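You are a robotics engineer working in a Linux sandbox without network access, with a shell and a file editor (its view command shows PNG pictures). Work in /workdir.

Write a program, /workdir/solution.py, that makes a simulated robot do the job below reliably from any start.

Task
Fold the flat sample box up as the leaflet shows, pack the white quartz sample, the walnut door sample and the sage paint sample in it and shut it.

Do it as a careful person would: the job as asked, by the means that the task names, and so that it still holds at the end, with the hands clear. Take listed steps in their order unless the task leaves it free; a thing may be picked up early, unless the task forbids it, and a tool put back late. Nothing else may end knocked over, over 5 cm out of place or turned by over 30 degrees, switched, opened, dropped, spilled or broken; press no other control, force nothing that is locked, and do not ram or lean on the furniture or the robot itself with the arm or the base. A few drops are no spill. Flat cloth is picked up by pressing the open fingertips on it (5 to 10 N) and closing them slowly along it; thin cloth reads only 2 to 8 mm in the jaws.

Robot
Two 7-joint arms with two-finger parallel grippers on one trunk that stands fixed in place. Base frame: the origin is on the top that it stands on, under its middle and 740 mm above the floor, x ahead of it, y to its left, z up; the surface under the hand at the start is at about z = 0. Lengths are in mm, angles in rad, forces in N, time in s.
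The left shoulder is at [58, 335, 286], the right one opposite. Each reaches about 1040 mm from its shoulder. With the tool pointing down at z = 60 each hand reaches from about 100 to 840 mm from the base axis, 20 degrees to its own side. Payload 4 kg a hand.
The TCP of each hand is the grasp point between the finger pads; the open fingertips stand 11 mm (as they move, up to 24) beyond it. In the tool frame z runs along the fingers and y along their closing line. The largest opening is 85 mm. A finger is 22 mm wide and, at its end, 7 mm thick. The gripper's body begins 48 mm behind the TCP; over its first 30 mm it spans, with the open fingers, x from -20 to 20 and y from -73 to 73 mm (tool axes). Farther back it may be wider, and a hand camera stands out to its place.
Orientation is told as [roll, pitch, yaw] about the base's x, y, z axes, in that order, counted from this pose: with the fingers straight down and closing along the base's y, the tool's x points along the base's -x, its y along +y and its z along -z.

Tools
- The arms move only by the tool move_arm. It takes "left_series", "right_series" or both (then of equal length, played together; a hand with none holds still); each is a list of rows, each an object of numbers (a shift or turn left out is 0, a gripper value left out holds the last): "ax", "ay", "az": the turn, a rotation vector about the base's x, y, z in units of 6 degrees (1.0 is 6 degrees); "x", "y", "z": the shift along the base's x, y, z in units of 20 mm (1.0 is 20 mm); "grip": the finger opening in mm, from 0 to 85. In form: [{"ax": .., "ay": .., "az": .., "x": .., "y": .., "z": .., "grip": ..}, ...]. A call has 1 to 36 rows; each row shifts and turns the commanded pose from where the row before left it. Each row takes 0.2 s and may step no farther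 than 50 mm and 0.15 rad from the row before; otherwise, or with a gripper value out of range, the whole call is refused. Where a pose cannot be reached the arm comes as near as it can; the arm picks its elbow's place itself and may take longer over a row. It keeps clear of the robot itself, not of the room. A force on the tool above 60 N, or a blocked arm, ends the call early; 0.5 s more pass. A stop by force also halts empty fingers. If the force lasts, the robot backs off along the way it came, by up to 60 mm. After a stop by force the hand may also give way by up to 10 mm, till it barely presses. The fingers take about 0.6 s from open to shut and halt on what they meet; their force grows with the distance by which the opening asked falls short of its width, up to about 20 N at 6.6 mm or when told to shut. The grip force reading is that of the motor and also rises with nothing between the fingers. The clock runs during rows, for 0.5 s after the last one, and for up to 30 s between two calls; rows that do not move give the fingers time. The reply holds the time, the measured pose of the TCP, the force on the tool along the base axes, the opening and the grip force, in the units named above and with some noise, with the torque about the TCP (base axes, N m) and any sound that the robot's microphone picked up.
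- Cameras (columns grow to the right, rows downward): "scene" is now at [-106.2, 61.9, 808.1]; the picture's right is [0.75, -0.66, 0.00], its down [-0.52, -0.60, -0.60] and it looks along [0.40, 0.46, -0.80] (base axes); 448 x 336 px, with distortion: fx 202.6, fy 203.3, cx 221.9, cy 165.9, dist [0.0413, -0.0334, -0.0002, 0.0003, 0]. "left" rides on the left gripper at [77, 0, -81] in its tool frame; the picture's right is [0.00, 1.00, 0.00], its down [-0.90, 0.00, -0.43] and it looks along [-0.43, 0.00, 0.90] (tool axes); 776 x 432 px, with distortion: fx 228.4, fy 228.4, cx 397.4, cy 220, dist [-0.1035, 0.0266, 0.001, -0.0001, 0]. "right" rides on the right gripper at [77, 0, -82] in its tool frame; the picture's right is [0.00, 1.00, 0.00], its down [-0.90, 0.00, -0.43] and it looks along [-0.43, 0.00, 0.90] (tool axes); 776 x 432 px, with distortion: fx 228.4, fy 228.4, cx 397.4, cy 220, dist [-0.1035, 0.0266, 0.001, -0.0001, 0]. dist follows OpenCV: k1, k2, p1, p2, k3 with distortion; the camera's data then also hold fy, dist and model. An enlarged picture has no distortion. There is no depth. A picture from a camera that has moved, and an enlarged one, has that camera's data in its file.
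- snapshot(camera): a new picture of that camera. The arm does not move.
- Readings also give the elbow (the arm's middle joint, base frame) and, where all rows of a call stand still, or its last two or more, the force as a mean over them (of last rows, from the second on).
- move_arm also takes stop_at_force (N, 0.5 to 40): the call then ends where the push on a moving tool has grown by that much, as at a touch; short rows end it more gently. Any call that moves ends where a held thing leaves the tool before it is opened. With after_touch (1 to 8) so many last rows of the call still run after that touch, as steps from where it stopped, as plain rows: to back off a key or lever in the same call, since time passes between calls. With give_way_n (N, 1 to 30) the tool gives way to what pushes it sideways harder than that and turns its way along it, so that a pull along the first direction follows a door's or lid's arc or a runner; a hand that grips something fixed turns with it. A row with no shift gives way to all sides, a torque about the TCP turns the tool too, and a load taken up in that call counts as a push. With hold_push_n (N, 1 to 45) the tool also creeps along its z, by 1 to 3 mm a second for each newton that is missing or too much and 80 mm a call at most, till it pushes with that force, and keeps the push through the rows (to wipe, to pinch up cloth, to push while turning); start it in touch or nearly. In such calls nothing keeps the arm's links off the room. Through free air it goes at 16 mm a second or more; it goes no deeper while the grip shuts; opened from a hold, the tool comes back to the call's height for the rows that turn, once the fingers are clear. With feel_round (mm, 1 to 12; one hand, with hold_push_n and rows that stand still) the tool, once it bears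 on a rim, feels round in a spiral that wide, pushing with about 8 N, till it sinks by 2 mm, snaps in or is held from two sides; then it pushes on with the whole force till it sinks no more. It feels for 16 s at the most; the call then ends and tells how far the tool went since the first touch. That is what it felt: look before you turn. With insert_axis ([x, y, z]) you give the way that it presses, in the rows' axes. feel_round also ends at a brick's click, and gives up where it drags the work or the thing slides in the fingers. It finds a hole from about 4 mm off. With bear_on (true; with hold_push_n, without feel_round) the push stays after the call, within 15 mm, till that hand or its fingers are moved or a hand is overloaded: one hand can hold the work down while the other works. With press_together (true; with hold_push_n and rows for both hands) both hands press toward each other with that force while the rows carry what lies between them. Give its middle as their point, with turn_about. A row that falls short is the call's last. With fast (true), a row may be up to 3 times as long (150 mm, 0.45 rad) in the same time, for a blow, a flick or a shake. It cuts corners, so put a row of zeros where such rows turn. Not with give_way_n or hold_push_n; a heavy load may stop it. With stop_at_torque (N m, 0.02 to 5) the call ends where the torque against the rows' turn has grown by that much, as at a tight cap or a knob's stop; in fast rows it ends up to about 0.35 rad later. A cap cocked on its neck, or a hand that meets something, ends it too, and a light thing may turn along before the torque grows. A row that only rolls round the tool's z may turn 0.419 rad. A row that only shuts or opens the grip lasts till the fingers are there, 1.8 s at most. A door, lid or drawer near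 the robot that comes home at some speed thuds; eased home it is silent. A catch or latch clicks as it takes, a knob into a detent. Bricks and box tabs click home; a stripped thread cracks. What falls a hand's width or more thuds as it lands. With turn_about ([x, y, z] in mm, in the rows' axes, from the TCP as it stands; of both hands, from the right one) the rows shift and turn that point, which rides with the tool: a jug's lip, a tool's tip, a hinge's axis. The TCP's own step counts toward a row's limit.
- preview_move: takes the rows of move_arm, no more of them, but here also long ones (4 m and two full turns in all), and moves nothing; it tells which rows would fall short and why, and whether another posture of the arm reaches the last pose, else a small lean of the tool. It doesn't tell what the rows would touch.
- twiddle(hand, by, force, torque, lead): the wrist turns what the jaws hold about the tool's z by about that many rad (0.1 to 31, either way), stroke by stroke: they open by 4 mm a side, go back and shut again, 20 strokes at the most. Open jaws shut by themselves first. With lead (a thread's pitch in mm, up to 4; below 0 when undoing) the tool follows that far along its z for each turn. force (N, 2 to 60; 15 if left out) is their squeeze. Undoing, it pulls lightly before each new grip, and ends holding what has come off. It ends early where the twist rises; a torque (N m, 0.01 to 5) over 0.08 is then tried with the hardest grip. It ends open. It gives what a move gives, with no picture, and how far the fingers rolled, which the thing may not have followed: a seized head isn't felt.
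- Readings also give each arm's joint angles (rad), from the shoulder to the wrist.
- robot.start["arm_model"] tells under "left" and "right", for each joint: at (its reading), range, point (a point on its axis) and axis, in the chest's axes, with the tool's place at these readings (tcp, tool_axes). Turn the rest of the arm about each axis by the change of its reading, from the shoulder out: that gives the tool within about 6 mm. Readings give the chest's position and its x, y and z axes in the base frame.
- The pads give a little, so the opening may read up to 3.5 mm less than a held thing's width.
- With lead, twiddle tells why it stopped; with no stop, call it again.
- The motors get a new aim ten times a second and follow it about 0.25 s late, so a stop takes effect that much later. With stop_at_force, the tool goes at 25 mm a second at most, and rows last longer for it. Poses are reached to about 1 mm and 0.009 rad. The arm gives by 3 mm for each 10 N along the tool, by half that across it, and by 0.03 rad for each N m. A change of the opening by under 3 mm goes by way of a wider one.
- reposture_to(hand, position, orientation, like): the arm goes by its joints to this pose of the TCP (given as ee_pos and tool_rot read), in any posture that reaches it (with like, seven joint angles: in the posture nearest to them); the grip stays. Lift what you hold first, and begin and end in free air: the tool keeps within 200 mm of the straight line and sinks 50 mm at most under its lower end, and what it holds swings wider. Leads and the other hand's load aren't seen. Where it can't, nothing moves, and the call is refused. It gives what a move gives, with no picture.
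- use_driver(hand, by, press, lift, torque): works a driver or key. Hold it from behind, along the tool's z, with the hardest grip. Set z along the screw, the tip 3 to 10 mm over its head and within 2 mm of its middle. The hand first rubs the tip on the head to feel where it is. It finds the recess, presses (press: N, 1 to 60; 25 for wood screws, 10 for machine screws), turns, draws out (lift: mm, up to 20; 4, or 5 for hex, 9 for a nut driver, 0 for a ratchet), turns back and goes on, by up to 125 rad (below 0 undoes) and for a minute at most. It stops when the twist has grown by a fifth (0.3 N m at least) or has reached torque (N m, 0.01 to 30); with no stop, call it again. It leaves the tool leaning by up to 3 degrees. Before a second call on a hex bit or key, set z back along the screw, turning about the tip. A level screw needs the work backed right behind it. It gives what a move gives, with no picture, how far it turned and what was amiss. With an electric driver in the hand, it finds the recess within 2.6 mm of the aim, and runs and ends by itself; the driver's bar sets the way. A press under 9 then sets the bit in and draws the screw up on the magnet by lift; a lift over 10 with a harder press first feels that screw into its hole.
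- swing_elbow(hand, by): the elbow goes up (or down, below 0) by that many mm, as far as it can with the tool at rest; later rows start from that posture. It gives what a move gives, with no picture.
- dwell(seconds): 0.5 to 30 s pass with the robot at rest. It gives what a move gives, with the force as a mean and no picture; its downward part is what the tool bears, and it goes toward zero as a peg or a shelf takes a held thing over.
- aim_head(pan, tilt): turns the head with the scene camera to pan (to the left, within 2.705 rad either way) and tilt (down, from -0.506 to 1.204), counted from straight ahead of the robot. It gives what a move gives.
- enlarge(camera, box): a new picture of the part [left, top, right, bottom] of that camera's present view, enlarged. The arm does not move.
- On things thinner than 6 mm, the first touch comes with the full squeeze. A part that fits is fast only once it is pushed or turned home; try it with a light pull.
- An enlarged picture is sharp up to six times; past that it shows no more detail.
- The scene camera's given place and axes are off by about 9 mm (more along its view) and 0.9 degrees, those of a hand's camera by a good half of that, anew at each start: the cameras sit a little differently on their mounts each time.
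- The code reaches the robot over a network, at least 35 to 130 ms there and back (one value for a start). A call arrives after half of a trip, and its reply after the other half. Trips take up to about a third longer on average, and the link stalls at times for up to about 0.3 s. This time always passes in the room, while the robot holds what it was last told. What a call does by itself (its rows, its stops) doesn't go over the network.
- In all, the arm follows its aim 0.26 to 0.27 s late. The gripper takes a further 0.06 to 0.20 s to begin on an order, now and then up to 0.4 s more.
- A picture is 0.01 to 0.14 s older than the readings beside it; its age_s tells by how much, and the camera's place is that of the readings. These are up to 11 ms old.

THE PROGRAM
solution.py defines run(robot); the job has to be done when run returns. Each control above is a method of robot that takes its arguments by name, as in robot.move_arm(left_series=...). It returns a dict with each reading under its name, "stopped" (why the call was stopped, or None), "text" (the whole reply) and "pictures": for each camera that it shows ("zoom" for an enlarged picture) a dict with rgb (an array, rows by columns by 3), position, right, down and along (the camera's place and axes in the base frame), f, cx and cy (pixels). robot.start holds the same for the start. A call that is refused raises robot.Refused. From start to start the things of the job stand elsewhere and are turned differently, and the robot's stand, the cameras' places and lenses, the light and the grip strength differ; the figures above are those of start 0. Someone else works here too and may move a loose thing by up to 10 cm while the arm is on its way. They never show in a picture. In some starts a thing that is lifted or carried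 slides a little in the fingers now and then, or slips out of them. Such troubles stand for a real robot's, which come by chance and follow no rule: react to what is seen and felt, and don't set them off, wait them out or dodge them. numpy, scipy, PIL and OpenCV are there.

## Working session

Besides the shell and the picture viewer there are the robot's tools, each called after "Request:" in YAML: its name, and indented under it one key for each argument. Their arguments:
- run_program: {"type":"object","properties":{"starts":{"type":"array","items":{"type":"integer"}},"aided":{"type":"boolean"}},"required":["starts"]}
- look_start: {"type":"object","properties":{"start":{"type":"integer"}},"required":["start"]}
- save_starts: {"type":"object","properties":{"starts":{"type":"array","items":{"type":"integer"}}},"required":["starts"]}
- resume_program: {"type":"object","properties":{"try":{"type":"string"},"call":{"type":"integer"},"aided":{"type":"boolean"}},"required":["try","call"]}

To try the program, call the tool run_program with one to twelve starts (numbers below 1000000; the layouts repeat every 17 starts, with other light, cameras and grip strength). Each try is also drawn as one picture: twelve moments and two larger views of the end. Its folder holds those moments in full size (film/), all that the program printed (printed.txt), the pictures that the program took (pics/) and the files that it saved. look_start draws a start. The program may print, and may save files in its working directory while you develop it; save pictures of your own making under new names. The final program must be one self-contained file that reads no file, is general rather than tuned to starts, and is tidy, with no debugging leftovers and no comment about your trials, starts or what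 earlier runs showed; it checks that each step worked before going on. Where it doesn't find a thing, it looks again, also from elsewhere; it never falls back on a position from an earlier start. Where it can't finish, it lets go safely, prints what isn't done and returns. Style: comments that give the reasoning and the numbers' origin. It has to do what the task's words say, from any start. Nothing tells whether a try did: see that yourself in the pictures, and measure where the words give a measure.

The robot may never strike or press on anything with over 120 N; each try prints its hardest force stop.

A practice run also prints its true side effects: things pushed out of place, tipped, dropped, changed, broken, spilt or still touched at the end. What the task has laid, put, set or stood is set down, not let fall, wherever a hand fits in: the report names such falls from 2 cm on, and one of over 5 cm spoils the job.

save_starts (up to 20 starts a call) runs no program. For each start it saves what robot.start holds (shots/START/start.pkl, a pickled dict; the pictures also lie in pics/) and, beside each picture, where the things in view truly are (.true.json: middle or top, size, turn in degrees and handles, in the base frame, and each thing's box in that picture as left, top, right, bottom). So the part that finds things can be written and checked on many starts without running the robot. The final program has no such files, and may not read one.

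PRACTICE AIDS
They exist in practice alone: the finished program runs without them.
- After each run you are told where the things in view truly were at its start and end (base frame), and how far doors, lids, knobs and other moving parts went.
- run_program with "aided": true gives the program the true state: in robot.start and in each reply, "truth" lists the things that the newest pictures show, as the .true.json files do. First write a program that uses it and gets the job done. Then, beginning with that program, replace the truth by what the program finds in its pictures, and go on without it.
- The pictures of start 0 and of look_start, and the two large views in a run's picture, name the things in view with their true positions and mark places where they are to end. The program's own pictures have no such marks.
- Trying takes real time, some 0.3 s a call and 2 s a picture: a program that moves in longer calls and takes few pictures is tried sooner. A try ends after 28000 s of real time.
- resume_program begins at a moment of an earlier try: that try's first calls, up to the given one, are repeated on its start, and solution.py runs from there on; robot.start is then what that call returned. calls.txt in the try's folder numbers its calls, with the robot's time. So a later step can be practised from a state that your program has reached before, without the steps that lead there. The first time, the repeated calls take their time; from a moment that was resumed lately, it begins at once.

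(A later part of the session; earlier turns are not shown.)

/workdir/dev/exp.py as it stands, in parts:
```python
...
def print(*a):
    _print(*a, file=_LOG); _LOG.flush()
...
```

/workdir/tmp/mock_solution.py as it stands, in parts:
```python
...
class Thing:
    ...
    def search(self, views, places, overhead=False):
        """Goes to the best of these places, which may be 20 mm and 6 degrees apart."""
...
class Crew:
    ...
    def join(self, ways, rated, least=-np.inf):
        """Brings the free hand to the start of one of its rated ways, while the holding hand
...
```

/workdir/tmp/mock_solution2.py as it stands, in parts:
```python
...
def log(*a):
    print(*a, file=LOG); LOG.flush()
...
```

```bash
cd /workdir; cat dev/src/45_strokes.py | sed -n 1,330p
```

```text
# --------------------------------------------------------------------------- the strokes

HOVER = 78.0  # fingertip height that clears the standing walls
LEANS = (0, -12, 12, -24, 24, -34, 34)


def hold_ways(spots, beside):
    """Shut fingertips press the card on the table; they lean only the way that they are stiff."""
    def make(spot, heading, lean, roll):
        R = turn(UP, heading) @ turn(EY, lean) @ turn(UP, roll) @ TOOL_DOWN
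        low = np.abs(R[2, :2]) @ TIP_HALF
        tip = np.array([(*spot, HOVER), (*spot, CARD)]) + low * UP
        return tip - TIP * R[:, 2], [R, R], [0, 0]

    choices = [(lean * 0.25 + lean ** 2 / 200 + 2 * (roll > 0), (spot, heading, lean, roll))
               for spot in spots for heading in range(0, 360, 30) for lean in (0, 14, 27, 38)
               for roll in (0, 180) if lean or not roll]
    return Ways(make, choices, beside, room=8.0)


class EdgeStroke:
    """Fingertips that work on a panel from beyond its free edge, narrow side first.

    Points are (way out from the crease, height) of the fingertips' foremost and lowest part.
    """

    def __init__(self, name, along, lean, flip, opening=0.0, yaw=0.0):
        point, self.out, self.axis = crease(name)
        self.origin, self.opening = point * [1, 1, 0] + along * self.axis, opening
        slant = turn(UP, yaw) @ turn(self.out, lean)
        self.R = slant @ tool_axes(-UP, flip * self.axis)
        tips = tip_reach(opening) * self.R[:, 2]
        self.corners = tips + (np.outer([-1, 1], (opening / 2 + TIP_HALF[1]) * self.axis)
                               - TIP_HALF[0] * self.out) @ slant.T
        self.edge = ((tips @ self.axis) * self.axis + (self.corners @ self.out).min() * self.out
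                     + self.corners[:, 2].min() * UP)

    def poses(self, points):
        points = np.array(points, float)
        P = self.origin + points[:, :1] * self.out + points[:, 1:] * UP - self.edge
        return P, np.repeat(self.R[None], len(P), 0), np.full(len(P), self.opening)


STRIDE_YAW = 6.0


def lifting_stroke(name, along, lean, flip):
    """How the fingertips begin to lift a flat panel. For the long front flap they stand apart, on
    either side of the gap between its tabs, and the one that the lean will raise is in front."""
    if name in ROLL:
        return EdgeStroke(name, along, -lean / 8, flip, 36.0, STRIDE_YAW * np.sign(lean))
    return EdgeStroke(name, along, lean, flip)


def push_points(length, deepest, under=14.0):
    """Where the fingertips go to push a slightly raised panel over to `deepest` degrees.

    Up to the upright their side bears on the panel's edge, then their end on its back.
    """
    points = [(length + 14, 2.0), (length - 4, 2.0)]
    for a in np.radians(np.linspace(36, deepest, int((deepest - 36) / 9) + 2)):
        radius = length - under * np.clip((np.degrees(a) - 70) / 25, 0, 1)
        drop = under * np.clip((95 - np.degrees(a)) / 25, 0, 1)
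        points.append((radius * np.cos(a) + CARD / 2 * np.sin(a),
                       CARD / 2 * (1 - np.cos(a)) + radius * np.sin(a) - drop))
    return points


def edge_ways(name, points, alongs, beside):
    """Ways to lift a flat panel and push it through `points`, from and to above the walls."""
    points = np.array(points, float)
    keys = points[np.linspace(0, len(points) - 1, 4).astype(int)]
    landing = [(keys[0, 0] + 8, HOVER), (keys[0, 0] + 8, 0)]
    keys = np.vstack([keys[1:], (keys[-1, 0], HOVER + 10)])

    def make(*choice):
        return map(np.concatenate, zip(lifting_stroke(name, *choice).poses(landing),
                                       EdgeStroke(name, *choice).poses(keys)))

    return finger_ways(make, alongs, beside, (-12, 12) if name in ROLL else LEANS)


def ear_path(name, angles, sweep, heading, lean, roll):
    """The side of the shut fingers takes an ear round its upright crease, through `sweep`.

    The push also tips the side wall inward, and the ear's end then drags on the card under it.
    So the fingertips begin low and far out, and rise only once the ear is well on its way.
    """
    R = turn(UP, heading) @ turn(EY, lean) @ turn(UP, roll) @ TOOL_DOWN
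    side, shift = panel_frames(angles)[PANELS[name][0]]
    point, out, axis = crease(name)
    fingers = np.array(list(itertools.product((-11, 11), (-7, 7), (0, -24)))) @ R.T
    tips = []
    for angle in sweep:
        share = np.clip(angle / 70, 0, 1)
        height = 17 + 8 * share
        point[1] = np.sign(point[1]) * (FLOOR_Y + height)
        fold = side @ turn(axis, angle)
        back = -fold[:, 2]
        standoff = CARD / 2 - (fingers @ back).min()
        tip = side @ point + shift + (45 - 7 * share) * fold @ out + standoff * back
        tips.append([*tip[:2], height + np.abs(R[2, :2]) @ TIP_HALF])
    tips = np.array([[*tips[0][:2], HOVER], *tips, [*tips[-1][:2], HOVER]])
    return tips - TIP * R[:, 2], np.repeat(R[None], len(tips), 0), np.zeros(len(tips))


def ear_ways(name, angles, sweep, beside):
    """Early in the sweep the fingertips have to lead: the hand may not lean over the ear."""
    side = panel_frames(angles)[PANELS[name][0]][0]
    backs = -(side @ turn(crease(name)[2], np.array([0.0, 40.0])))[:, :, 2]
    choices = [(lean * 0.25 + lean ** 2 / 150, (heading, lean, roll))
               for heading in range(0, 360, 30) for lean in (0, 14, 26)
               for roll in (0, 90, 180, 270) if lean or not roll
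               if (backs @ turn(UP, heading) @ EX).min() * lean > -0.5]
    return Ways(lambda *choice: ear_path(name, angles, sweep, *choice), choices, beside)


def stand_path(name, along, lean, flip):
    """The side of the shut fingers pushes a side wall from outside to just past the upright."""
    return EdgeStroke(name, along, lean, flip).poses(
        [(24, HOVER), (24, 30), (-5, 30), (14, 34), (14, HOVER)])


def finger_ways(make, alongs, beside, leans=LEANS):
    """Ways for a stroke that may be made anywhere along a crease, and leaning along it."""
    return Ways(make, [(abs(lean) * 0.2 + lean ** 2 / 150 + abs(along) * 0.04, (along, lean, flip))
                       for along in alongs for lean in leans for flip in (-1, 1)], beside)


def jaw_poses(name, lines, along, lean, flip):
    """Poses of jaws that close across a panel's crease, leaning along it by `lean`.

    Each line: the outer fingertip's place (out from the crease, height), the tool's tilt outward
    and the opening.
    """
    point, out, axis = crease(name)
    P, R = [], []
    for x, z, tilt, opening in lines:
        upright = turn(axis, -tilt) @ tool_axes(-UP, flip * out)
        middle = (point * [1, 1, 0] + along * axis + x * out + z * UP
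                  - opening / 2 * flip * upright[:, 1])
        leaning = upright @ turn(EY, lean * flip)
        P.append(middle - TIP_HALF[0] * abs(np.sin(np.radians(lean))) * upright[:, 2] / 2
                 - tip_reach(opening) * leaning[:, 2])
        R.append(leaning)
    return np.array(P), np.array(R), np.array(lines, float)[:, 3]


def jaw_ways(name, lines, alongs, beside):
    choices = [(abs(lean) * 0.3 + lean ** 2 / 100 + abs(along) * 0.04, (along, lean, flip))
               for along in alongs for lean in LEANS for flip in (-1, 1)]
    return Ways(lambda *choice: jaw_poses(name, lines, *choice), choices, beside)


def inner_wall_line(angles):
    """The inner wall's crease and its free edge, each as (out from the front crease, height)."""
    R, t = panel_frames(angles)["inner wall"]
    ends = np.array([(INNER_X, 0, CARD / 2), (INNER_END, 0, CARD / 2)]) @ R.T + t
    return ends[:, [0, 2]] - [FLOOR_X, 0]


def roll_lines(angles):
    """The tip of the inner finger pushes the front wall up and the inner wall over and down. The
    outer finger follows, and keeps the front wall up once the push begins to point outward."""
    def touch(wall, top, slope):
        root = inner_wall_line({"front wall": wall, "wall top": top})[0]
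        sine, cosine = np.sin(np.radians(slope)), np.cos(np.radians(slope))
        return root + 32 * np.array([cosine, sine]) + CARD / 2 * np.array([sine, -cosine])

    start, top = angles.get("front wall", 0), angles.get("wall top", 0)
    bend = top + angles.get("inner wall", 0)
    across, along = np.array([0.866, -0.5]), np.array([0.5, 0.866])  # at a tilt of 30 degrees
    tips = [touch(wall, top, wall + bend) + 50 * across for wall in np.linspace(start, 90, 4)]
    tips += [touch(90, slope - 100, slope) + 48 * across for slope in (120, 143)]
    tips = [tips[0] + 22 * across + 50 * along, tips[0] + 22 * across] + tips
    lines = [(*tip, 30, 43) for tip in tips]
    if bend > 55:  # it has been rolled before and has sprung back: the open jaws go round it
        lines = [(55, 100, 30, 85), (55, 34, 30, 85), (3, 36, 30, 85)]
    for slope in range(165, 226, 15):
        x, z = touch(90, min(slope - 100, 96), slope)
        tilt = np.interp(slope, [195, 255], [30, 0])
        outer = np.interp(slope, [165, 195], [6, CARD / 2])
        opening = (outer - x) / np.cos(np.radians(tilt))
        lines.append((outer, z - opening * np.sin(np.radians(tilt)), tilt, opening))
    # The tabs scrape over the floor before they reach their slots. The pads would hold the inner
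    # wall down on it, so they shut on its very end.
    return lines + [(1.5, 15, 10, 30), (1.5, 6, 0, 30), (1.5, 6, 0, 10), (11.5, HOVER + 5, 0, 30)]


def seat_path(along, lean, flip):
    """The end of the shut fingers comes down across the wall top."""
    return EdgeStroke("front wall", along, lean, flip).poses([(-15.5, 88), (-15.5, 55)])


def grip_lines(name, angles):
    """Jaws come down over a standing wall and shut on it, half way up."""
    if name == "front wall":
        middle = 3.35 - CARD - 3.7  # the roll is 9.7 mm thick, inward of its crease
    else:
        middle = 30 * np.cos(np.radians(angles[name]))
    return [(middle + 24, HOVER, 0, 48), (middle + 24, 25, 0, 48), (middle, 25, 0, 0)]


def lift_path(side, lean, flip):
    """The jaws take a standing wing and lift the lid by it, round the back wall's crease.

    They lean inward as the wing does: bent back to the upright, it would stay so.
    """
    point, _, axis = crease("back wall")
    _, out, wing_axis = crease(side + " lid wing")
    fold = turn(wing_axis, 103.0)
    grip = np.array([-238.0, SIDES[side] * LID_Y, CARD / 2]) + 14 * fold @ out
    P, R, opening = [], [], []
    for wall, above, width in ([(0, 64, 36), (0, 0, 36)] + [(a, 0, 0) for a in range(0, 51, 10)]
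                               + [(50, 0, 36), (50, 45, 36)]):
        across = turn(axis, wall) @ fold[:, 2]
        down = turn(axis, lean + 0.4 * wall) @ -UP
        R.append(tool_axes(unit(down - (down @ across) * across), flip * across))
        tip = point + turn(axis, wall) @ (grip - point)
        P.append(tip - (tip_reach(width) + above) * R[-1][:, 2])
        opening.append(width)
    return np.array(P), np.array(R), np.array(opening, float)


def lift_ways(beside):
    choices = [(abs(lean + 10) * 0.25 + (lean + 10) ** 2 / 150, (side, lean, flip))
               for side in SIDES for lean in (-20, -10, 0, 12) for flip in (-1, 1)]
    return Ways(lift_path, choices, beside)


def lid_slope(angles):
    """How steeply the lid's end stands over the back wall's crease."""
    directions = np.exp(1j * np.radians(np.cumsum([angles.get("back wall", 0), angles.get("lid", 0)])))
    return np.degrees(np.angle(directions @ [BACK, LID_LENGTH]))


def lid_point(slope):
    """Where a fingertip goes to push the lid from behind to this slope.

    It is (way out from the back wall's crease, height). Up to 90 degrees the back wall and the
    lid rise as one, with the finger's side at the lid's end. Then the wall stands against the
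    ears and the lid goes on alone, with the finger's end on its back.
    """
    a, wall = np.radians([slope, min(slope, 90)])
    radius = np.interp(slope, [70, 95, 150], [LID_LENGTH, LID_LENGTH - 20, 124])
    drop = np.interp(slope, [70, 95], [17, 0])
    return np.array([BACK * np.cos(wall) + radius * np.cos(a) + CARD / 2 * np.sin(a), max(
        BACK * np.sin(wall) + radius * np.sin(a) + CARD / 2 * (1 - np.cos(a)) - drop, 4)])


def slopes(start, end):
    return np.linspace(start, end, int(abs(end - start) / 7) + 2)


def upright_points(slope):
    """The shut fingers come down behind the lid's end, push it just past upright and go back."""
    rise = [lid_point(a) for a in slopes(slope - 4, 98)]
    back = [lid_point(a) for a in slopes(90, 40)]
    return np.array([rise[0] + (25, 90), rise[0] + (25, 0), *rise]), np.array(
        [*back, back[-1] + (30, 70)])


def shut_line(slope, opening=85.0):
    """The rear fingertip pushes the lid, whose end is between the open jaws. As the hand tilts
    forward, the front fingertip comes to stand before the flap, 10 mm above the flap's edge.
    Once the flap is in, the hand levels out, which keeps that fingertip above the wall top."""
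    ahead = np.interp(slope, [TUCKED_SLOPE, SHUT_SLOPE], [0, 7])
    tilt = np.interp(slope, [110, 155, TUCKED_SLOPE, SHUT_SLOPE], [0, -18, -18, 6])
    return *(lid_point(slope) - (ahead, 0)), tilt, opening


def shut_lines(slope):
    x, z, *rest = shut_line(slope - 4)
    return [(x + 15, z + 70, *rest), (x + 15, z, *rest)] + [
        shut_line(a) for a in slopes(slope - 4, TUCK_SLOPE)]


# The flap's edge comes down to the wall top at a slope of 166 degrees; at 170 it is well inside.
TUCK_SLOPE, TUCKED_SLOPE, SHUT_SLOPE = 160.0, 169.5, 181.0
# How deep each crease is folded. Held there for some seconds, card springs back to 0.6 of that.
# The sides yield only 162 degrees, as their ears then bear on the flat walls.
DEEPEST = {"side": 168.0, "ear": 156.0, "front wall": 84.0, "wing": 168.0, "flap": 140.0}
ALONGS = {"side": (0, -50, 50), "front wall": (0,), "wing": (0, -22, 22),
          "flap": (0, -35, 35)}
FLOOR_SPOTS = [(0, 0), (-50, -45), (-50, 45), (50, -45), (50, 45)]
LID_SPOTS = [(-240, 0), (-190, -40), (-190, 40), (-290, -40), (-290, 40), (-175, 0),
             (-250, -45), (-250, 45)]


def kind_of(name):
    return name if name in DEEPEST else name.split()[-1]


def edge_force(name):
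    """The push (N) against a flat panel's edge whose friction then lifts it.

    A crease breaks at 0.22 N m, which takes 10 N on a short panel. The long front flap needs 3 N,
    and with more than 10 N it would buckle and break the wrong crease.
    """
    return 7.0 if name in ROLL else 15.0


def panel_length(name):
    """From a crease to the panel's free edge."""
    point, out, _ = crease(name)
    return ((outline("inner wall" if name in ROLL else name) - point) @ out).max()


def make_step(kind, name, angles):
    """A step of this kind on the named panel, with the box standing as `angles` say."""
    if kind in ("lift", "upright", "shut"):
        moving = ["back wall", "lid"] + LID_FLAPS
    else:
        moving = ROLL if name in ROLL else [name] + [e for e in EARS if PANELS[e][0] == name]
    beside = raised_solids(angles, without=moving)
    stages, shove = [{name: 90}], None
    footing = outline("floor") * 0.8
    if kind in ("crease", "ear"):
        deepest = DEEPEST[kind_of(name)]
        stages.append({name: deepest})
    if kind == "crease":
        length, alongs = panel_length(name), ALONGS[kind_of(name)]
        work = edge_ways(name, push_points(length, deepest), alongs, beside)
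        point, out, axis = crease(name)
        footing = np.vstack([footing] + [point + (length + 36) * out + a * axis for a in alongs])
        shove = -out * edge_force(name)
    elif kind == "ear":
        work = ear_ways(name, angles, [angles.get(name, 0) - 22, 40, 100, deepest], beside)
```

```bash
cd /workdir; awk '$1>=324 && $1<=380' runs/063_start46/log.txt | cut -c1-130; echo;  awk '$1>=424 && $1<=460' runs/063_start42/log.txt | cut -c1-130; cat > dev/t_ears.py <<'E'
import glob,re,collections
T=collections.defaultdict(list)
for f in sorted(glob.glob('/workdir/runs/0[56]*_start*/log.txt')):
    cur=None; way=None
    for l in open(f):
        m=re.search(r'== ear (\w+) (\w+) ear',l)
        if m: cur=m.group(1)[0]+m.group(2)[0]; way=None; continue
        if '==' in l: cur=None
        if not cur: continue
        m=re.search(r'way \w+ \((.*)\)',l)
        if m: way=tuple(int(float(x)) for x in re.sub(r'np\.\w+\(|\)','',m.group(1)).split(',')); continue
        if way and ('TROUBLE' in l or 'deepest' in l):
            T[cur,way[:2],way[2]%180].append(('x' if 'TROUBLE' in l else 'o')+f[14:17]); way=None
for k in sorted(T): print(k,' '.join(T[k]))
E
python3 dev/t_ears.py; sed -n 330,472p dev/src/45_strokes.py
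```

```text
  324 TROUBLE the left hand was stopped: stopped in row 16 (left hand): the force on the tool changed by as much as was asked; the
  324 trouble l tip=-123,64,29 e=0,0,0 F=-1,0,0 w=0 oF=2,-7,32 
  324 trouble r tip=-51,-46,2 e=1,1,0 F=2,-7,32 w=0 oF=-1,0,0 
  354 look 4 err [-0.1 -0.2 -0.4]  rbe=22 box=309,363,12t0
  354 score 57.9
  362 look 1 err [-0.6 -0.9 -0.3]  
  370 bear r tip=-49,-45,5 e=0,0,0 F=0,0,30 w=0 oF=1,0,0 
  375 look 1 err [-0.7 -0.7 -0.5]  
  375 way left (60, 26, 0)

  424 look 1 err [-1.3 -1.4 -0.2]  
  424 way left (60, 26, 180)
  436 deepest l tip=-69,53,31 e=-1,-1,1 F=0,0,0 w=0 oF=1,-2,29 rbe=148 rs=90 box=417,361,19t0
  438 look 1 err [-1.1 -1.8 -0.5]  rbe=86 rs=86
  438 done l tip=-120,54,79 e=-2,1,1 F=0,0,0 w=0 oF=0,-2,29 
  438 == ear right front ear call 184 cpu 89
  438 score 72.2
  444 look 1 err [ 0.   0.8 -0.4]  
  444 way left (150, 0, 0)
  459 deepest l tip=64,63,25 e=0,-1,0 F=1,0,0 w=0 oF=1,-2,28 rfe=154
('lb', (30, 0), 0) o063
('lb', (60, 0), 0) o063
('lb', (150, 0), 0) o063
('lb', (180, 26), 0) o063
('lb', (180, 26), 90) o063 o063
('lb', (240, 14), 0) o063 o063
('lb', (270, 14), 0) o063
('lf', (0, 14), 0) o063 o063 o063
('lf', (0, 14), 90) o063
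('lf', (0, 26), 0) o063 o063
('lf', (210, 0), 0) o063
('lf', (270, 0), 0) o063
('rb', (0, 0), 0) o063 o063 o063 o063
('rb', (60, 14), 0) o063
('rb', (60, 26), 0) x063 x063 o063 x063 o063 x063 x063
('rb', (150, 14), 90) o063
('rf', (0, 14), 90) o063
('rf', (60, 26), 0) o063
('rf', (90, 26), 0) o063 o063
('rf', (120, 26), 0) o063
('rf', (150, 0), 0) o063 o063 o063
        work = ear_ways(name, angles, [angles.get(name, 0) - 22, 40, 100, deepest], beside)
    elif kind == "stand":
        work = finger_ways(lambda *choice: stand_path(name, *choice), (0, -55, 55), beside)
    elif kind == "roll":
        work = jaw_ways(name, roll_lines(angles), (0, -45, 45), beside)
        stages.append({name: 90, "wall top": 80})
    elif kind == "seat":
        work = finger_ways(seat_path, (0, -40, 40), beside)
    elif kind == "lift":
        work, stages = lift_ways(beside), [{name: 50}]
    else:
        slope = lid_slope(angles)
        if kind == "upright":
            keys = np.vstack(upright_points(slope))
            keys = np.vstack([keys[0], keys[1::2]])
            work = finger_ways(lambda *choice: EdgeStroke(name, *choice).poses(keys), (0, -45, 45), beside)
        else:
            lines = shut_lines(slope)
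            lines = lines[:2] + lines[2::3] + [shut_line(a, 65) for a in (TUCK_SLOPE, TUCKED_SLOPE, SHUT_SLOPE)]
            work = jaw_ways("back wall", lines, (0, -35, 35), beside)
        stages = [{"back wall": 92, "lid": 12}]
    if name in LID_FLAPS:
        footing = np.vstack([footing, outline("lid")])
    stages = [angles] + [{**angles, **stage} for stage in stages]
    swept = sum((raised_solids(stage, set(PANELS) - set(moving)) for stage in stages[1:]),
                raised_solids(angles))
    hold = None if kind in ("seat", "shut") else hold_ways(
        LID_SPOTS if name in LID_FLAPS else FLOOR_SPOTS, swept)
    return Step(work, hold, stages, footing, shove)


# The samples, measured in pictures; and their places in the box (x, y, turn). The first lies
# across at the back, where the gap between the ears leaves room for a finger. That keeps all
# three 10 mm from where the lid's flap and wings come down, with a finger's room between them.
SAMPLE_HALF = np.array([50.0, 24.0, 10.0])
BERTHS = {"white quartz sample": np.array([-56.0, 0.0, 90.0]),
          "walnut door sample": np.array([25.0, -32.0, 0.0]),
          "sage paint sample": np.array([25.0, 32.0, 0.0])}
GRASP_LEANS = (0, -14, 14, -28, 28)
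OVER_WALLS = 67.0
HIGH = 120.0  # a sample is lifted this far if there is no low way for it


def sample_solid(spot):
    return solid((*spot[:2], SAMPLE_HALF[2]), SAMPLE_HALF, turn(UP, spot[2]))


def grasp_poses(spots, heights, lean, flip):
    """The TCP's poses for a sample held at these spots and heights: the jaws across it, the
    fingertips 5 mm above its underside."""
    R = turn(UP, 90 - 90 * flip) @ turn(EY, lean) @ TOOL_DOWN
    P = (5 + abs(R[2, 0]) * TIP_HALF[0]) * UP - tip_reach(48) * R[:, 2]
    turned, shift = placed(spots)
    return turned @ P + shift + np.outer(heights, UP), turned @ R


def grasp_ways(spot, floor, opening, beside, leans=GRASP_LEANS):
    """Ways to take a sample up from a spot, or to put it down there."""
    return Ways(lambda *grasp: (*grasp_poses([spot] * 2, [floor + HOVER, floor], *grasp), [opening] * 2),
                [(abs(lean) * 0.5, (lean, flip)) for lean in leans for flip in (1, -1)],
                beside, room=0.0)


def sight_ways(lens, target, distances):
    """Poses in which a hand's camera has the target in the part of its view above the fingers."""
    def make(heading, lean, distance):
        R = turn(UP, heading) @ turn(EY, lean) @ TOOL_DOWN
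        P = target - R @ (lens + distance * turn(EY, -15) @ UP)
        return [P, P], [R, R], [85, 85]

    return Ways(make, [((distance - distances[0]) / 12 + (15 - lean) * 0.3, (heading, lean, distance))
                       for distance in distances for heading in range(0, 360, 30)
                       for lean in (15, -3, -20, -35)])


def pack_step(name, angles, workers=HANDS):
    work = grasp_ways(BERTHS[name], CARD, 56.0, raised_solids(angles), leans=GRASP_LEANS[:3])
    return Step(work, None, [angles], outline("floor"), workers=workers)


def after(kind, name, angles):
    """The angles that a step is expected to leave."""
    rest = {"side": 90, "ear": 90, "front wall": 42, "wing": 98, "flap": 80}
    if kind == "crease":
        ears = {ear: -41 for ear in EARS if PANELS[ear][0] == name}
        return {**angles, name: rest[kind_of(name)], **ears}
    if kind == "ear":
        return {**angles, name: rest["ear"], PANELS[name][0]: 81}
    return {**angles, **{
        "stand": {name: 89},
        "roll": dict.fromkeys(ROLL + EARS[::2], 90), "lift": {name: 13}, "upright": {name: 36},
        "seat": {}, "pack": {}, "shut": {"back wall": 90, "lid": 90}}[kind]}


def outcomes(kind, name, angles):
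    """For the hinges that a step turns, rows of the settings that it may leave, well done or not.

    From one setting to the next, the panel's edge moves by 3 to 4 mm.
    """
    def row(hinge, low, high, step=4.0):
        return [{hinge: angle} for angle in np.arange(low, high, step)]

    if kind in ("roll", "seat"):
        rolled = {"front wall": 90, "wall top": 84, "inner wall": 95}
        return [[{hinge: share * angle for hinge, angle in rolled.items()} for share in np.linspace(0.2, 1, 50)]]
    if kind in ("lift", "upright"):
        return [row(name, 0, 70, 1.0)]
    if kind == "shut":
        # Unless its flap is in, the lid springs back, and so does the back wall.
        slopes_ = np.arange(26, 184, 1.3)
        walls = np.interp(slopes_, [26, 52, 102, 140], [26, 52, 52, 90])
        return [[{"back wall": wall, "lid": slope - wall} for wall, slope in zip(walls, slopes_)]]
    if kind == "ear":
        return [row(PANELS[name][0], 66, 102), row(name, -60, 120)]
    if kind == "pack":
        return []
    if name in ROLL:
        return [row(name, 0, 70, 2.0), row("wall top", 0, 44)]
    return [row(name, 0, 165 if name.endswith("side") else 125)] + [row(ear, -60, 10) for ear in EARS if PANELS[ear][0] == name and kind == "crease"]


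def shortfall(kind, name, angles):
    """By how many degrees a step's fold is less than the steps after it need."""
    if kind == "shut":
        return 175 - angles["back wall"] - angles.get("lid", 0)
    least = {"side": 75, "front wall": 24, "flap": 68, "wing": 86,
             "ear": 82, "stand": 86, "roll": 80, "seat": 0, "lift": 8, "upright": 26}
    return least[kind_of(name) if kind == "crease" else kind] - angles.get(name, 0)


def all_outcomes(angles):
    """Rows of settings for every hinge that has been folded, each round its last known one."""
    return [[{name: angles[name] + by} for by in np.arange(-40, 41, 4.0)]
            for name in PANELS if abs(angles.get(name, 0)) > 8]


TRAY_STEPS = [("crease", "right side"), ("crease", "left side"), ("ear", "right back ear"),
              ("ear", "right front ear"), ("stand", "right side"), ("ear", "left front ear"),
              ("ear", "left back ear"), ("stand", "left side"), ("crease", "front wall"),
              ("roll", "front wall"), ("seat", "front wall")]
LID_STEPS = [("crease", name) for name in LID_FLAPS] + [("lift", "back wall"),
                                                         ("upright", "back wall")]
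STEPS = TRAY_STEPS + LID_STEPS + [("pack", name) for name in BERTHS] + [("shut", "lid")]
```

```bash
cd /workdir; cat dev/src/20_arm.py; cat dev/src/50_motion.py; cat dev/truthroom.py
```

```text
# --------------------------------------------------------------------------- the arms

TIP = 24.0  # the shut fingertips stand this far beyond the TCP
TIP_HALF = np.array([11.0, 7.0])  # half sizes of the shut pair of fingertips, tool x and y

# Spheres round the hand, measured in pictures of it: x, y when shut, y when open, z, radius
# (tool frame). The first FINGER_SPHERES are the fingers' ends, which are meant to touch things.
HAND_SPHERES = np.array(
    [(0, s * shut, s * wide, z, r) for shut, wide, z, r in
     [(1, 47, 14, 10), (2, 50, 0, 12), (14, 52, -20, 16), (30, 58, -40, 19), (43, 57, -59, 20),
      (24, 52, -78, 22)] for s in (-1, 1)]
    + [(0, 0, 0, -66, 24), (0, 0, 0, -110, 40), (0, 0, 0, -150, 44), (84, 0, 0, -97, 24),
       (54, 0, 0, -100, 22), (-36, 0, 0, -104, 26), (54, 24, 24, -155, 28),
       (54, -24, -24, -155, 28), (0, 0, 0, -200, 42), (0, 0, 0, -255, 44), (0, 0, 0, -309, 52)],
    float)
FINGER_SPHERES = 4
# Spheres along the forearm (wrist to elbow) and the upper arm (elbow to shoulder).
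FOREARM = np.array([0.2, 0.4, 0.6, 0.8, 1.0])
UPPER_ARM = np.array([0.17, 0.34, 0.51, 0.68])
HAND_RADII = HAND_SPHERES[:, 4]
LINK_RADII = np.array([44, 44, 46, 50, 62, 54, 52, 52, 54], float)
RADII = np.r_[HAND_RADII, LINK_RADII]

# How far the joints give (mm per N and square mm of lever), measured by pressing on a table, and
# how far the tool does (mm per N). The robot calls an arm blocked once its joints give by 27 mm.
JOINT_GIVE = np.array([1.13] * 4 + [1.43] * 3) * 1e-6
TOOL_GIVE = np.array([0.15, 0.15, 0.3])
MOST_GIVE = 23.0


def tip_reach(opening):
    """How far the fingertips stand beyond the TCP: they swing on links 57.5 mm long."""
    return np.sqrt(57.5 ** 2 - (np.asarray(opening) / 2 - 5.5) ** 2) - 33.2


def hand_spheres(P, R, opening):
    """Middles of the hand's spheres for TCP poses of any batch shape."""
    share = np.broadcast_to(np.asarray(opening, float) / 85.0, P.shape[:-1])[..., None]
    x, shut, wide, z = HAND_SPHERES[:, :4].T
    shorter = (TIP - tip_reach(85.0 * share)) * (z > -10)
    local = np.stack([x + 0 * share, shut + (wide - shut) * share, z - shorter], -1)
    return P[..., None, :] + local @ np.swapaxes(R, -1, -2)


class Arm:
    """Kinematics of one arm, from the model that the robot reports; all of it takes batches."""

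    def __init__(self, start, hand):
        model = start["arm_model"][hand]
        chest = np.array(start["chest position"], float)
        points = np.vstack([model["point"], model["tcp"]]) + chest
        axes, tool = np.array(model["axis"], float), np.array(model["tool_axes"], float).T
        for i in range(6, -1, -1):  # undo the joints: the arm then points straight up
            back = turn(axes[i], -np.degrees(model["at"][i]))
            points[i + 1:] = points[i] + (points[i + 1:] - points[i]) @ back.T
            axes[i + 1:] = axes[i + 1:] @ back.T
            tool = back @ tool
        self.foot, self.offsets, self.tool = points[0], np.diff(points, axis=0), tool
        self.signs = np.sign(axes.sum(1))  # the joints turn about z and y by turns
        self.limits = np.array(model["range"], float)
        self.shoulder = np.array([points[0, 0], points[0, 1], points[1, 2]])
        self.upper, self.fore, self.hand = np.diff(points[[1, 3, 5, 7], 2])

    def forward(self, q):
        """Points on the joints' axes, these axes, and the TCP's position and rotation."""
        q = np.asarray(q, float) * self.signs
        X, Y, Z = (np.broadcast_to(e, q.shape[:-1] + (3,)) for e in np.eye(3))
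        at, points, axes = self.foot + 0 * X, [], []
        for i in range(7):
            c, s = np.cos(q[..., i, None]), np.sin(q[..., i, None])
            points.append(at)
            axes.append((Y if i % 2 else Z) * self.signs[i])
            if i % 2:
                X, Z = c * X - s * Z, s * X + c * Z
            else:
                X, Y = c * X + s * Y, c * Y - s * X
            at = at + X * self.offsets[i, 0] + Y * self.offsets[i, 1] + Z * self.offsets[i, 2]
        return np.stack(points, -2), np.stack(axes, -2), at, np.stack([X, Y, Z], -1) @ self.tool

    def step(self, q, P, R):
        """One least-motion step toward a pose, which is how the robot picks its elbow's place."""
        points, axes, at, rot = self.forward(q)
        J = np.concatenate([np.cross(axes, at[..., None, :] - points) / 1000, axes], -1)
        twist = 0.5 * np.cross(rot, np.broadcast_to(R, rot.shape), axis=-2).sum(-1)
        error = np.concatenate([(P - at) / 1000, twist], -1)
        gain = np.linalg.solve(np.swapaxes(J, -1, -2) @ J + 2e-5 * np.eye(6), error[..., None])
        return q + np.clip((J @ gain)[..., 0], -0.4, 0.4), np.abs(error).max(-1)

    def follow(self, q, P, R):
        """Joint angles along a finely cut tool path (batch, k, ...), and where it kept to it."""
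        path, kept = [], []
        for k in range(P.shape[-2]):
            for _ in range(3):
                q, error = self.step(q, P[..., k, :], R[..., k, :, :])
            path.append(q)
            kept.append(error < 0.004)
        return np.stack(path, -2), np.stack(kept, -1)

    def elbow(self, P, R, swivel):
        """Wrist, elbow, and the room (mm) left to the limits of the elbow and wrist joints."""
        wrist = P - self.hand * R[..., 2]
        span = np.linalg.norm(wrist - self.shoulder, axis=-1, keepdims=True)
        line = (wrist - self.shoulder) / span
        along = np.minimum((self.upper ** 2 - self.fore ** 2 + span ** 2) / (2 * span), self.upper)
        high = unit(UP - line * line[..., 2:])
        aside = np.cos(swivel) * high + np.sin(swivel) * np.cross(line, high)
        elbow = self.shoulder + along * line + np.sqrt(np.maximum(
            self.upper ** 2 - along ** 2, 0)) * aside
        bend = np.arccos(np.clip((unit(wrist - elbow) * R[..., 2]).sum(-1), -1, 1))
        span = span[..., 0]
        # The folded elbow holds the wrist 243 mm from the shoulder, the straight one 735 mm.
        room = np.minimum(np.minimum(span - 243, 722 - span), (self.limits[5, 1] - bend) * 150)
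        return wrist, elbow, room

    def postures(self, P, R, swivel):
        """The two sets of joint angles (wrist flipped or not) for one pose and elbow place."""
        wrist, elbow, _ = self.elbow(P, R, swivel)
        upper, fore = unit(elbow - self.shoulder), unit(wrist - elbow)
        a1, a2 = np.arctan2(upper[1], upper[0]), np.arccos(upper[2])
        if upper[:2] @ (wrist - self.shoulder)[:2] < 0:  # the upper arm leans back
            a1, a2 = a1 + np.pi, -a2
        F = Rotation.from_euler("ZY", [a1, a2]).as_matrix()
        f = F.T @ fore
        a3, a4 = np.arctan2(f[1], f[0]), np.arccos(np.clip(f[2], -1, 1))
        M = (F @ Rotation.from_euler("ZY", [a3, a4]).as_matrix()).T @ R @ self.tool.T
        a5, a6 = np.arctan2(M[1, 2], M[0, 2]), np.arccos(np.clip(M[2, 2], -1, 1))
        a7 = np.arctan2(M[2, 1], -M[2, 0])
        q = np.array([[a1, a2, a3, a4, a5, a6, a7], [a1, a2, a3, a4, a5 + np.pi, -a6, a7 + np.pi]])
        q = wrap(q * self.signs, 2 * np.pi)
        for _ in range(5):  # takes up the links' small sideways offsets
            q, _ = self.step(q, P, R)
        return q

    def link_spheres(self, wrist, elbow):
        wrist, elbow = wrist[..., None, :], elbow[..., None, :]
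        return np.concatenate([wrist + FOREARM[:, None] * (elbow - wrist),
                               elbow + UPPER_ARM[:, None] * (self.shoulder - elbow)], -2)

    def spheres(self, q, opening):
        points, _, P, R = self.forward(q)
        links = self.link_spheres(points[..., 5, :], points[..., 3, :])
        return np.concatenate([hand_spheres(P, R, opening), links], -2)

    def give(self, q):
        """The matrices that turn a force on the TCP into its shift: of the joints, and in all."""
        points, axes, at, rot = self.forward(q)
        J = np.cross(axes, at - points)
        joints = J.T @ (JOINT_GIVE[:, None] * J)
        return joints, joints + rot @ np.diag(TOOL_GIVE) @ rot.T

    def bearable(self, P):
        """Roughly the most that the arm can press down with there: the shoulder and elbow give."""
        levers = ((P - self.shoulder)[..., :2] ** 2).sum(-1) + 350 ** 2
        return MOST_GIVE / (JOINT_GIVE[0] * levers)

    def joint_room(self, q):
        """Room to the nearest joint limit, as mm at 150 mm from the joint."""
        return 150 * np.minimum(q - self.limits[:, 0], self.limits[:, 1] - q).min(-1)


# --------------------------------------------------------------------------- moving

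def tool_pose(reply, hand):
    return (np.array(reply[hand + "_ee_pos"], float),
            Rotation.from_euler("xyz", reply[hand + "_tool_rot"]).as_matrix() @ TOOL_DOWN)


class Hands:
    """Sends paths of TCP poses to the robot and keeps its newest readings."""

    def __init__(self, robot):
        self.robot, self.reply = robot, robot.start
        self.arms = {hand: Arm(robot.start, hand) for hand in HANDS}
        self.aim = {hand: self.pose(hand) for hand in HANDS}  # rows count from the last aim
        self.passed = 0  # how many of its poses the last stopped move had passed
        self.grip = {hand: min(self.width(hand), 85.0) for hand in HANDS}
        self.clicks = 0  # how many have been heard

    def call(self, control, **arguments):
        try:
            reply = getattr(self.robot, control)(**arguments)
        except self.robot.Refused as refusal:
            raise NoRoute(f"the robot refused: {refusal}")
        self.clicks += "".join(re.findall(r"heard:.*", reply["text"])).count("click")
        return reply

    def pose(self, hand):
        return tool_pose(self.reply, hand)

    def joints(self, hand):
        return np.array(self.reply[hand + "_joint angles"], float)

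    def force(self, hand):
        return np.array(self.reply[hand + "_ft_force"], float)

    def give(self, hand):
        return self.arms[hand].give(self.joints(hand))[1]

    def width(self, hand):
        return float(self.reply[hand + "_grip_width"])

    def move(self, hand, P, R=None, opening=None, step=45.0, angle=0.14, **options):
        """Goes through the poses in rows of at most `step` mm; tells why it stopped, if it did."""
        P = np.reshape(P, (-1, 3))
        R = np.broadcast_to(self.aim[hand][1] if R is None else R, (len(P), 3, 3))
        opening = np.broadcast_to(self.grip[hand] if opening is None else opening, len(P))
        keys = (np.vstack([self.aim[hand][0], P]), np.concatenate([self.aim[hand][1][None], R]))
        numbers = densify(*keys, np.arange(len(P) + 1), step, angle)[2]
        P, R, opening = densify(*keys, np.r_[self.grip[hand], opening], step, angle)
        done = 0
        while done < len(P):
            rows, (at, facing) = [], self.aim[hand]
            for k in range(done, min(done + 36, len(P))):
                values = np.r_[(P[k] - at) / 20, np.degrees(rotvec(R[k] @ facing.T)) / 6]
                rows.append(dict(zip(("x", "y", "z", "ax", "ay", "az"), values.tolist())))
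                # The jaws take a step of under 3 mm by way of a wider opening, so gather those.
                change = abs(opening[k] - self.grip[hand])
                if change >= 3.5 or (change > 1.5 and k == len(P) - 1):
                    rows[-1]["grip"] = self.grip[hand] = float(np.clip(opening[k], 0, 85))
                at, facing = P[k], R[k]
            done += len(rows)
            self.reply = self.call("move_arm", **{hand + "_series": rows}, **options)
            self.aim[hand] = at, facing
            why = self.reply["stopped"] or ("out of reach" in self.reply["text"] and "out of reach")
            # A stop or a kept push shifts the robot's aim; in free air it is where the hand is.
            astray = (np.linalg.norm(self.force(hand)) < 3
                      and np.linalg.norm(self.pose(hand)[0] - at) > 3)
            if why or astray or "hold_push_n" in options:
                self.aim[hand] = self.pose(hand)
            if why:
                row = re.search(r"in row (\d+)", why)
                at_row = done - len(rows) + (int(row.group(1)) - 1 if row else 0)
                self.passed = int(np.ceil(numbers[min(at_row, len(P) - 1)] - 1e-6)) - 1
                self.grip[hand] = float(opening[min(at_row, len(P) - 1)])
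                return why
        return None

    def must_move(self, hand, P, R=None, opening=None, **options):
        why = self.move(hand, P, R, opening, **options)
        if why:
            raise Trouble(f"the {hand} hand was stopped: {why}")

    def glide(self, hand, P, R, opening, **options):
        """A move in which card may come and go between the fingers.

        The robot stops when it does, as if it had dropped something; the path then goes on.
        """
        for _ in range(8):
            why = self.move(hand, P, R, opening, **options)
            if not why or "left the tool" not in why:
                break
            P, R, opening = P[self.passed:], R[self.passed:], opening[self.passed:]
        return why

    def work(self, hand, P, R, opening, **options):
        why = self.glide(hand, P, R, opening, **options)
        if why:
            raise Trouble(f"the {hand} hand was stopped: {why}")

    def shift(self, hand, by, **options):
        return self.move(hand, self.aim[hand][0] + by, **options)

    def wait(self, hand, rows=2, **options):
        """Rows that stand still: the arm catches up, and the force is read as a mean."""
        return self.move(hand, np.tile(self.aim[hand][0], (rows, 1)), **options)

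    def settle(self, hand, position):
        """Makes up for the arm's give: shifts the aim till the TCP itself is in this position."""
        for _ in range(3):
            short = position - self.pose(hand)[0]
            if np.linalg.norm(short) > 1:
                self.work(hand, np.tile(self.aim[hand][0] + np.clip(short, -6, 6), (3, 1)),
                          np.tile(self.aim[hand][1], (3, 1, 1)), [self.grip[hand]] * 3)

    def bear_down(self, hand, force, rows, sideways=np.zeros(3), **options):
        """Presses down with up to this force, and sideways with that; tells the force it took.

        The arm gives aslant, and pressing straight down would drag the box along. So the tool
        creeps the way that the arm gives.
        """
        joints, give = self.arms[hand].give(self.joints(hand))
        axis = unit(give @ -UP)
        force = min(force, MOST_GIVE / np.linalg.norm(joints @ UP))
        for push in force * np.array([1, 0.85, 0.7]):
            to = self.aim[hand][0] + give @ (sideways + self.force(hand) * [1, 1, 0])
            if not self.move(hand, [to] * rows, hold_push_n=float((sideways - push * UP) @ axis),
                             insert_axis=axis.tolist(), **options):
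                break
        return self.force(hand)[2]

    def set_grip(self, hand, opening):
        self.grip[hand] = float(opening)
        self.reply = self.call("move_arm", **{hand + "_series": [{"grip": float(opening)}]})

    def reposture(self, hand, q):
        _, _, P, R = self.arms[hand].forward(q)
        angles = Rotation.from_matrix(R @ TOOL_DOWN).as_euler("xyz")
        self.reply = self.call("reposture_to", hand=hand, position=P.tolist(),
                               orientation=angles.tolist(), like=q.tolist())
        self.aim[hand] = self.pose(hand)
        if self.reply["stopped"]:
            raise Trouble(f"the {hand} arm was stopped: {self.reply['stopped']}")

    def travel(self, hand, goal, around, rng, opening=None, load=0.0):
        """Takes an arm through free air to the posture `goal`; False if there is no route.

        What it holds reaches no farther than `load` from the TCP. Where the robot refuses a route
        as too near to itself, a wider one is sought.
        """
        for berth in (0, 25, 50):
            body = Solids((c, A, h, r + berth) for c, A, h, r in ROBOT_BODY.items[2:] if berth)
            try:
                return self.take_route(hand, goal, around + body, rng, opening, load)
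            except NoRoute:
                continue
        return False

    def take_route(self, hand, goal, around, rng, opening, load):
        arm = self.arms[hand]
        widths = {self.grip[hand], self.grip[hand] if opening is None else opening}

        def room_of(q):
            _, _, at, facing = arm.forward(q)
            rooms = [posture_room(arm, q, width, around) for width in widths]
            rooms.append(200 * (-facing[..., 2, 2] - 0.2))  # the hand keeps hanging
            if load:
                rooms.append(np.minimum(around.distance(at), at[..., 2]) - load)
            return np.min(rooms, axis=0)

        start = self.joints(hand)
        route = find_route(arm, start, goal, room_of, rng)
        if route is None:
            return False
        line = np.vstack([joint_line(a, b, 0.06)[1:] for a, b in zip(route, route[1:])])
        _, _, P, R = arm.forward(line)
        # Rows are three times as quick as reposture_to, but the elbow then goes its own way.
        drifted, kept = arm.follow(start, P, R)
        rest = joint_line(drifted[-1], goal)
        least = min(MARGIN + 4, room_of(np.array([start, goal])).min() - 3)
        if (kept.all() and np.abs(goal - drifted[-1]).max() < 0.8
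                and room_of(np.vstack([drifted, rest])).min() > least):
            keys = row_indices(P, R)
            self.must_move(hand, P[keys], R[keys], opening, step=49.0, angle=0.148)
            if np.abs(self.joints(hand) - goal).max() > 0.05:
                self.reposture(hand, goal)
        else:
            if opening is not None and abs(opening - self.grip[hand]) > 1:
                self.set_grip(hand, opening)
            for a, b in zip(route, route[1:]):
                # In short pieces, so that it has no cause to pick a path of its own.
                _, _, P, _ = arm.forward(joint_line(a, b))
                pieces = int(np.linalg.norm(np.diff(P, axis=0), axis=1).sum() / 250) + 1
                for q in np.linspace(a, b, pieces + 1)[1:]:
                    self.reposture(hand, q)
        return True


def row_indices(P, R):
    """Thins a finely cut path out to the poses that one row each can reach."""
    keys, last = [0], 0
    for k in range(1, len(P) - 1):
        turned = np.linalg.norm(rotvec(R[k + 1] @ R[last].T))
        if np.linalg.norm(P[k + 1] - P[last]) > 48 or turned > 0.145:
            keys.append(k)
            last = k
    return keys + [len(P) - 1]
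def truth_room(T):
    lf = T['sample box leaflet']; yaw = lf['yaw']
    # table yaw: 45 or 0
    A = abs(wrap(yaw-45,180)) < 22
    n = np.array([.7071,-.7071,0]) if A else EX
    c = np.array([*lf['centre'][:2],0.]); Ry = turn(UP,yaw)
    if Ry[:,1]@n < 0: Ry = turn(UP,yaw+180)
    d = 436 if A else 596
    ax = np.column_stack([n,np.cross(UP,n),UP])
    items=[solid(n*(d+500),(500,3000,3000),ax,4)]
    items += LEAFLET_SOLIDS.moved(*placed([*c[:2], yaw])).items
    return Room(Solids(items), [(-.7071,.7071,260),(.7071,.7071,900),(-.7071,-.7071,300),(.7071,-.7071,436)] if A else [(-1,0,108),(0,1,444),(0,-1,852),(1,0,596)]), n, d
KNOWN = {3: [{'name': 'white quartz sample', 'centre': [264.0, 208.0, 10.0], 'yaw': -141.0}, {'name': 'walnut door sample', 'centre': [393.0, -60.0, 10.0], 'yaw': 54.0}, {'name': 'sage paint sample', 'centre': [452.0, 88.0, 10.0], 'yaw': -3.0}, {'name': 'sample box leaflet', 'centre': [462.0, -364.0, 133.0], 'yaw': -105.0}], 8: [{'name': 'white quartz sample', 'centre': [505.0, 603.0, 10.0], 'yaw': 46.0}, {'name': 'walnut door sample', 'centre': [703.0, 453.0, 10.0], 'yaw': 128.0}, {'name': 'sage paint sample', 'centre': [547.0, 380.0, 10.0], 'yaw': 72.0}, {'name': 'sample box leaflet', 'centre': [408.0, 44.0, 133.0], 'yaw': -141.0}], 5: [{'name': 'white quartz sample', 'centre': [369.0, 646.0, 10.0], 'yaw': -139.0}, {'name': 'walnut door sample', 'centre': [577.0, 280.0, 10.0], 'yaw': -64.0}, {'name': 'sage paint sample', 'centre': [720.0, 407.0, 10.0], 'yaw': -128.0}, {'name': 'sample box leaflet', 'centre': [399.0, 44.0, 133.0], 'yaw': -131.0}], 9: [{'name': 'white quartz sample', 'centre': [632.0, 616.0, 10.0], 'yaw': -45.0}, {'name': 'walnut door sample', 'centre': [423.0, 663.0, 10.0], 'yaw': 16.0}, {'name': 'sage paint sample', 'centre':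 [600.0, 354.0, 10.0], 'yaw': -135.0}, {'name': 'sample box leaflet', 'centre': [364.0, 30.0, 133.0], 'yaw': -142.0}], 2: [{'name': 'white quartz sample', 'centre': [613.0, 469.0, 10.0], 'yaw': 138.0}, {'name': 'walnut door sample', 'centre': [466.0, 532.0, 10.0], 'yaw': -146.0}, {'name': 'sage paint sample', 'centre': [548.0, 257.0, 10.0], 'yaw': 127.0}, {'name': 'sample box leaflet', 'centre': [348.0, -45.0, 133.0], 'yaw': -130.0}], 11: [{'name': 'white quartz sample', 'centre': [338.0, 626.0, 10.0], 'yaw': 53.0}, {'name': 'walnut door sample', 'centre': [481.0, 609.0, 10.0], 'yaw': 148.0}, {'name': 'sage paint sample', 'centre': [537.0, 470.0, 10.0], 'yaw': 136.0}, {'name': 'sample box leaflet', 'centre': [423.0, 71.0, 133.0], 'yaw': -131.0}], 6: [{'name': 'white quartz sample', 'centre': [433.0, 568.0, 10.0], 'yaw': -107.0}, {'name': 'walnut door sample', 'centre': [545.0, 510.0, 10.0], 'yaw': -173.0}, {'name': 'sage paint sample', 'centre': [477.0, 319.0, 10.0], 'yaw': 21.0}, {'name': 'sample box leaflet', 'centre': [344.0, -49.0, 133.0], 'yaw': -137.0}], 14: [{'name': 'white quartz sample', 'centre': [511.0, 350.0, 10.0], 'yaw': -107.0}, {'name': 'walnut door sample', 'centre': [489.0, 573.0, 10.0], 'yaw': -133.0}, {'name': 'sage paint sample', 'centre': [655.0, 475.0, 10.0], 'yaw': 46.0}, {'name': 'sample box leaflet', 'centre': [518.0, 77.0, 133.0], 'yaw': -133.0}], 7: [{'name': 'white quartz sample', 'centre': [459.0, 538.0, 10.0], 'yaw': 54.0}, {'name': 'walnut door sample', 'centre': [350.0, 639.0, 10.0], 'yaw': -130.0}, {'name': 'sage paint sample', 'centre': [638.0, 297.0, 10.0], 'yaw': -149.0}, {'name': 'sample box leaflet', 'centre': [358.0, -58.0, 133.0], 'yaw': -142.0}], 0: [{'name': 'white quartz sample', 'centre': [404.0, 691.0, 10.0], 'yaw': 27.0}, {'name':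 'walnut door sample', 'centre': [567.0, 629.0, 10.0], 'yaw': -105.0}, {'name': 'sage paint sample', 'centre': [572.0, 338.0, 10.0], 'yaw': -166.0}, {'name': 'sample box leaflet', 'centre': [433.0, 34.0, 133.0], 'yaw': -127.0}], 10: [{'name': 'white quartz sample', 'centre': [526.0, 492.0, 10.0], 'yaw': -91.0}, {'name': 'walnut door sample', 'centre': [542.0, 698.0, 10.0], 'yaw': 23.0}, {'name': 'sage paint sample', 'centre': [618.0, 324.0, 10.0], 'yaw': 104.0}, {'name': 'sample box leaflet', 'centre': [449.0, 86.0, 133.0], 'yaw': -138.0}], 15: [{'name': 'white quartz sample', 'centre': [412.0, 641.0, 10.0], 'yaw': 42.0}, {'name': 'walnut door sample', 'centre': [487.0, 490.0, 10.0], 'yaw': -120.0}, {'name': 'sage paint sample', 'centre': [741.0, 433.0, 10.0], 'yaw': -112.0}, {'name': 'sample box leaflet', 'centre': [502.0, 163.0, 133.0], 'yaw': -131.0}], 12: [{'name': 'white quartz sample', 'centre': [450.0, 698.0, 10.0], 'yaw': 123.0}, {'name': 'walnut door sample', 'centre': [601.0, 343.0, 10.0], 'yaw': 78.0}, {'name': 'sage paint sample', 'centre': [590.0, 537.0, 10.0], 'yaw': -76.0}, {'name': 'sample box leaflet', 'centre': [374.0, -11.0, 133.0], 'yaw': -136.0}], 16: [{'name': 'white quartz sample', 'centre': [517.0, 691.0, 10.0], 'yaw': 177.0}, {'name': 'walnut door sample', 'centre': [585.0, 461.0, 10.0], 'yaw': -92.0}, {'name': 'sage paint sample', 'centre': [583.0, 306.0, 10.0], 'yaw': -66.0}, {'name': 'sample box leaflet', 'centre': [331.0, 9.0, 133.0], 'yaw': -131.0}], 4: [{'name': 'white quartz sample', 'centre': [366.0, 665.0, 10.0], 'yaw': 52.0}, {'name': 'walnut door sample', 'centre': [523.0, 580.0, 10.0], 'yaw': 104.0}, {'name': 'sage paint sample', 'centre': [668.0, 421.0, 10.0], 'yaw': 148.0}, {'name': 'sample box leaflet', 'centre': [493.0, 70.0, 133.0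], 'yaw': -131.0}], 1: [{'name': 'white quartz sample', 'centre': [94.0, 168.0, 10.0], 'yaw': -63.0}, {'name': 'walnut door sample', 'centre': [3.0, 200.0, 10.0], 'yaw': 96.0}, {'name': 'sage paint sample', 'centre': [273.0, 34.0, 10.0], 'yaw': 117.0}, {'name': 'sample box leaflet', 'centre': [359.0, -283.0, 133.0], 'yaw': -92.0}]}
START = None
```

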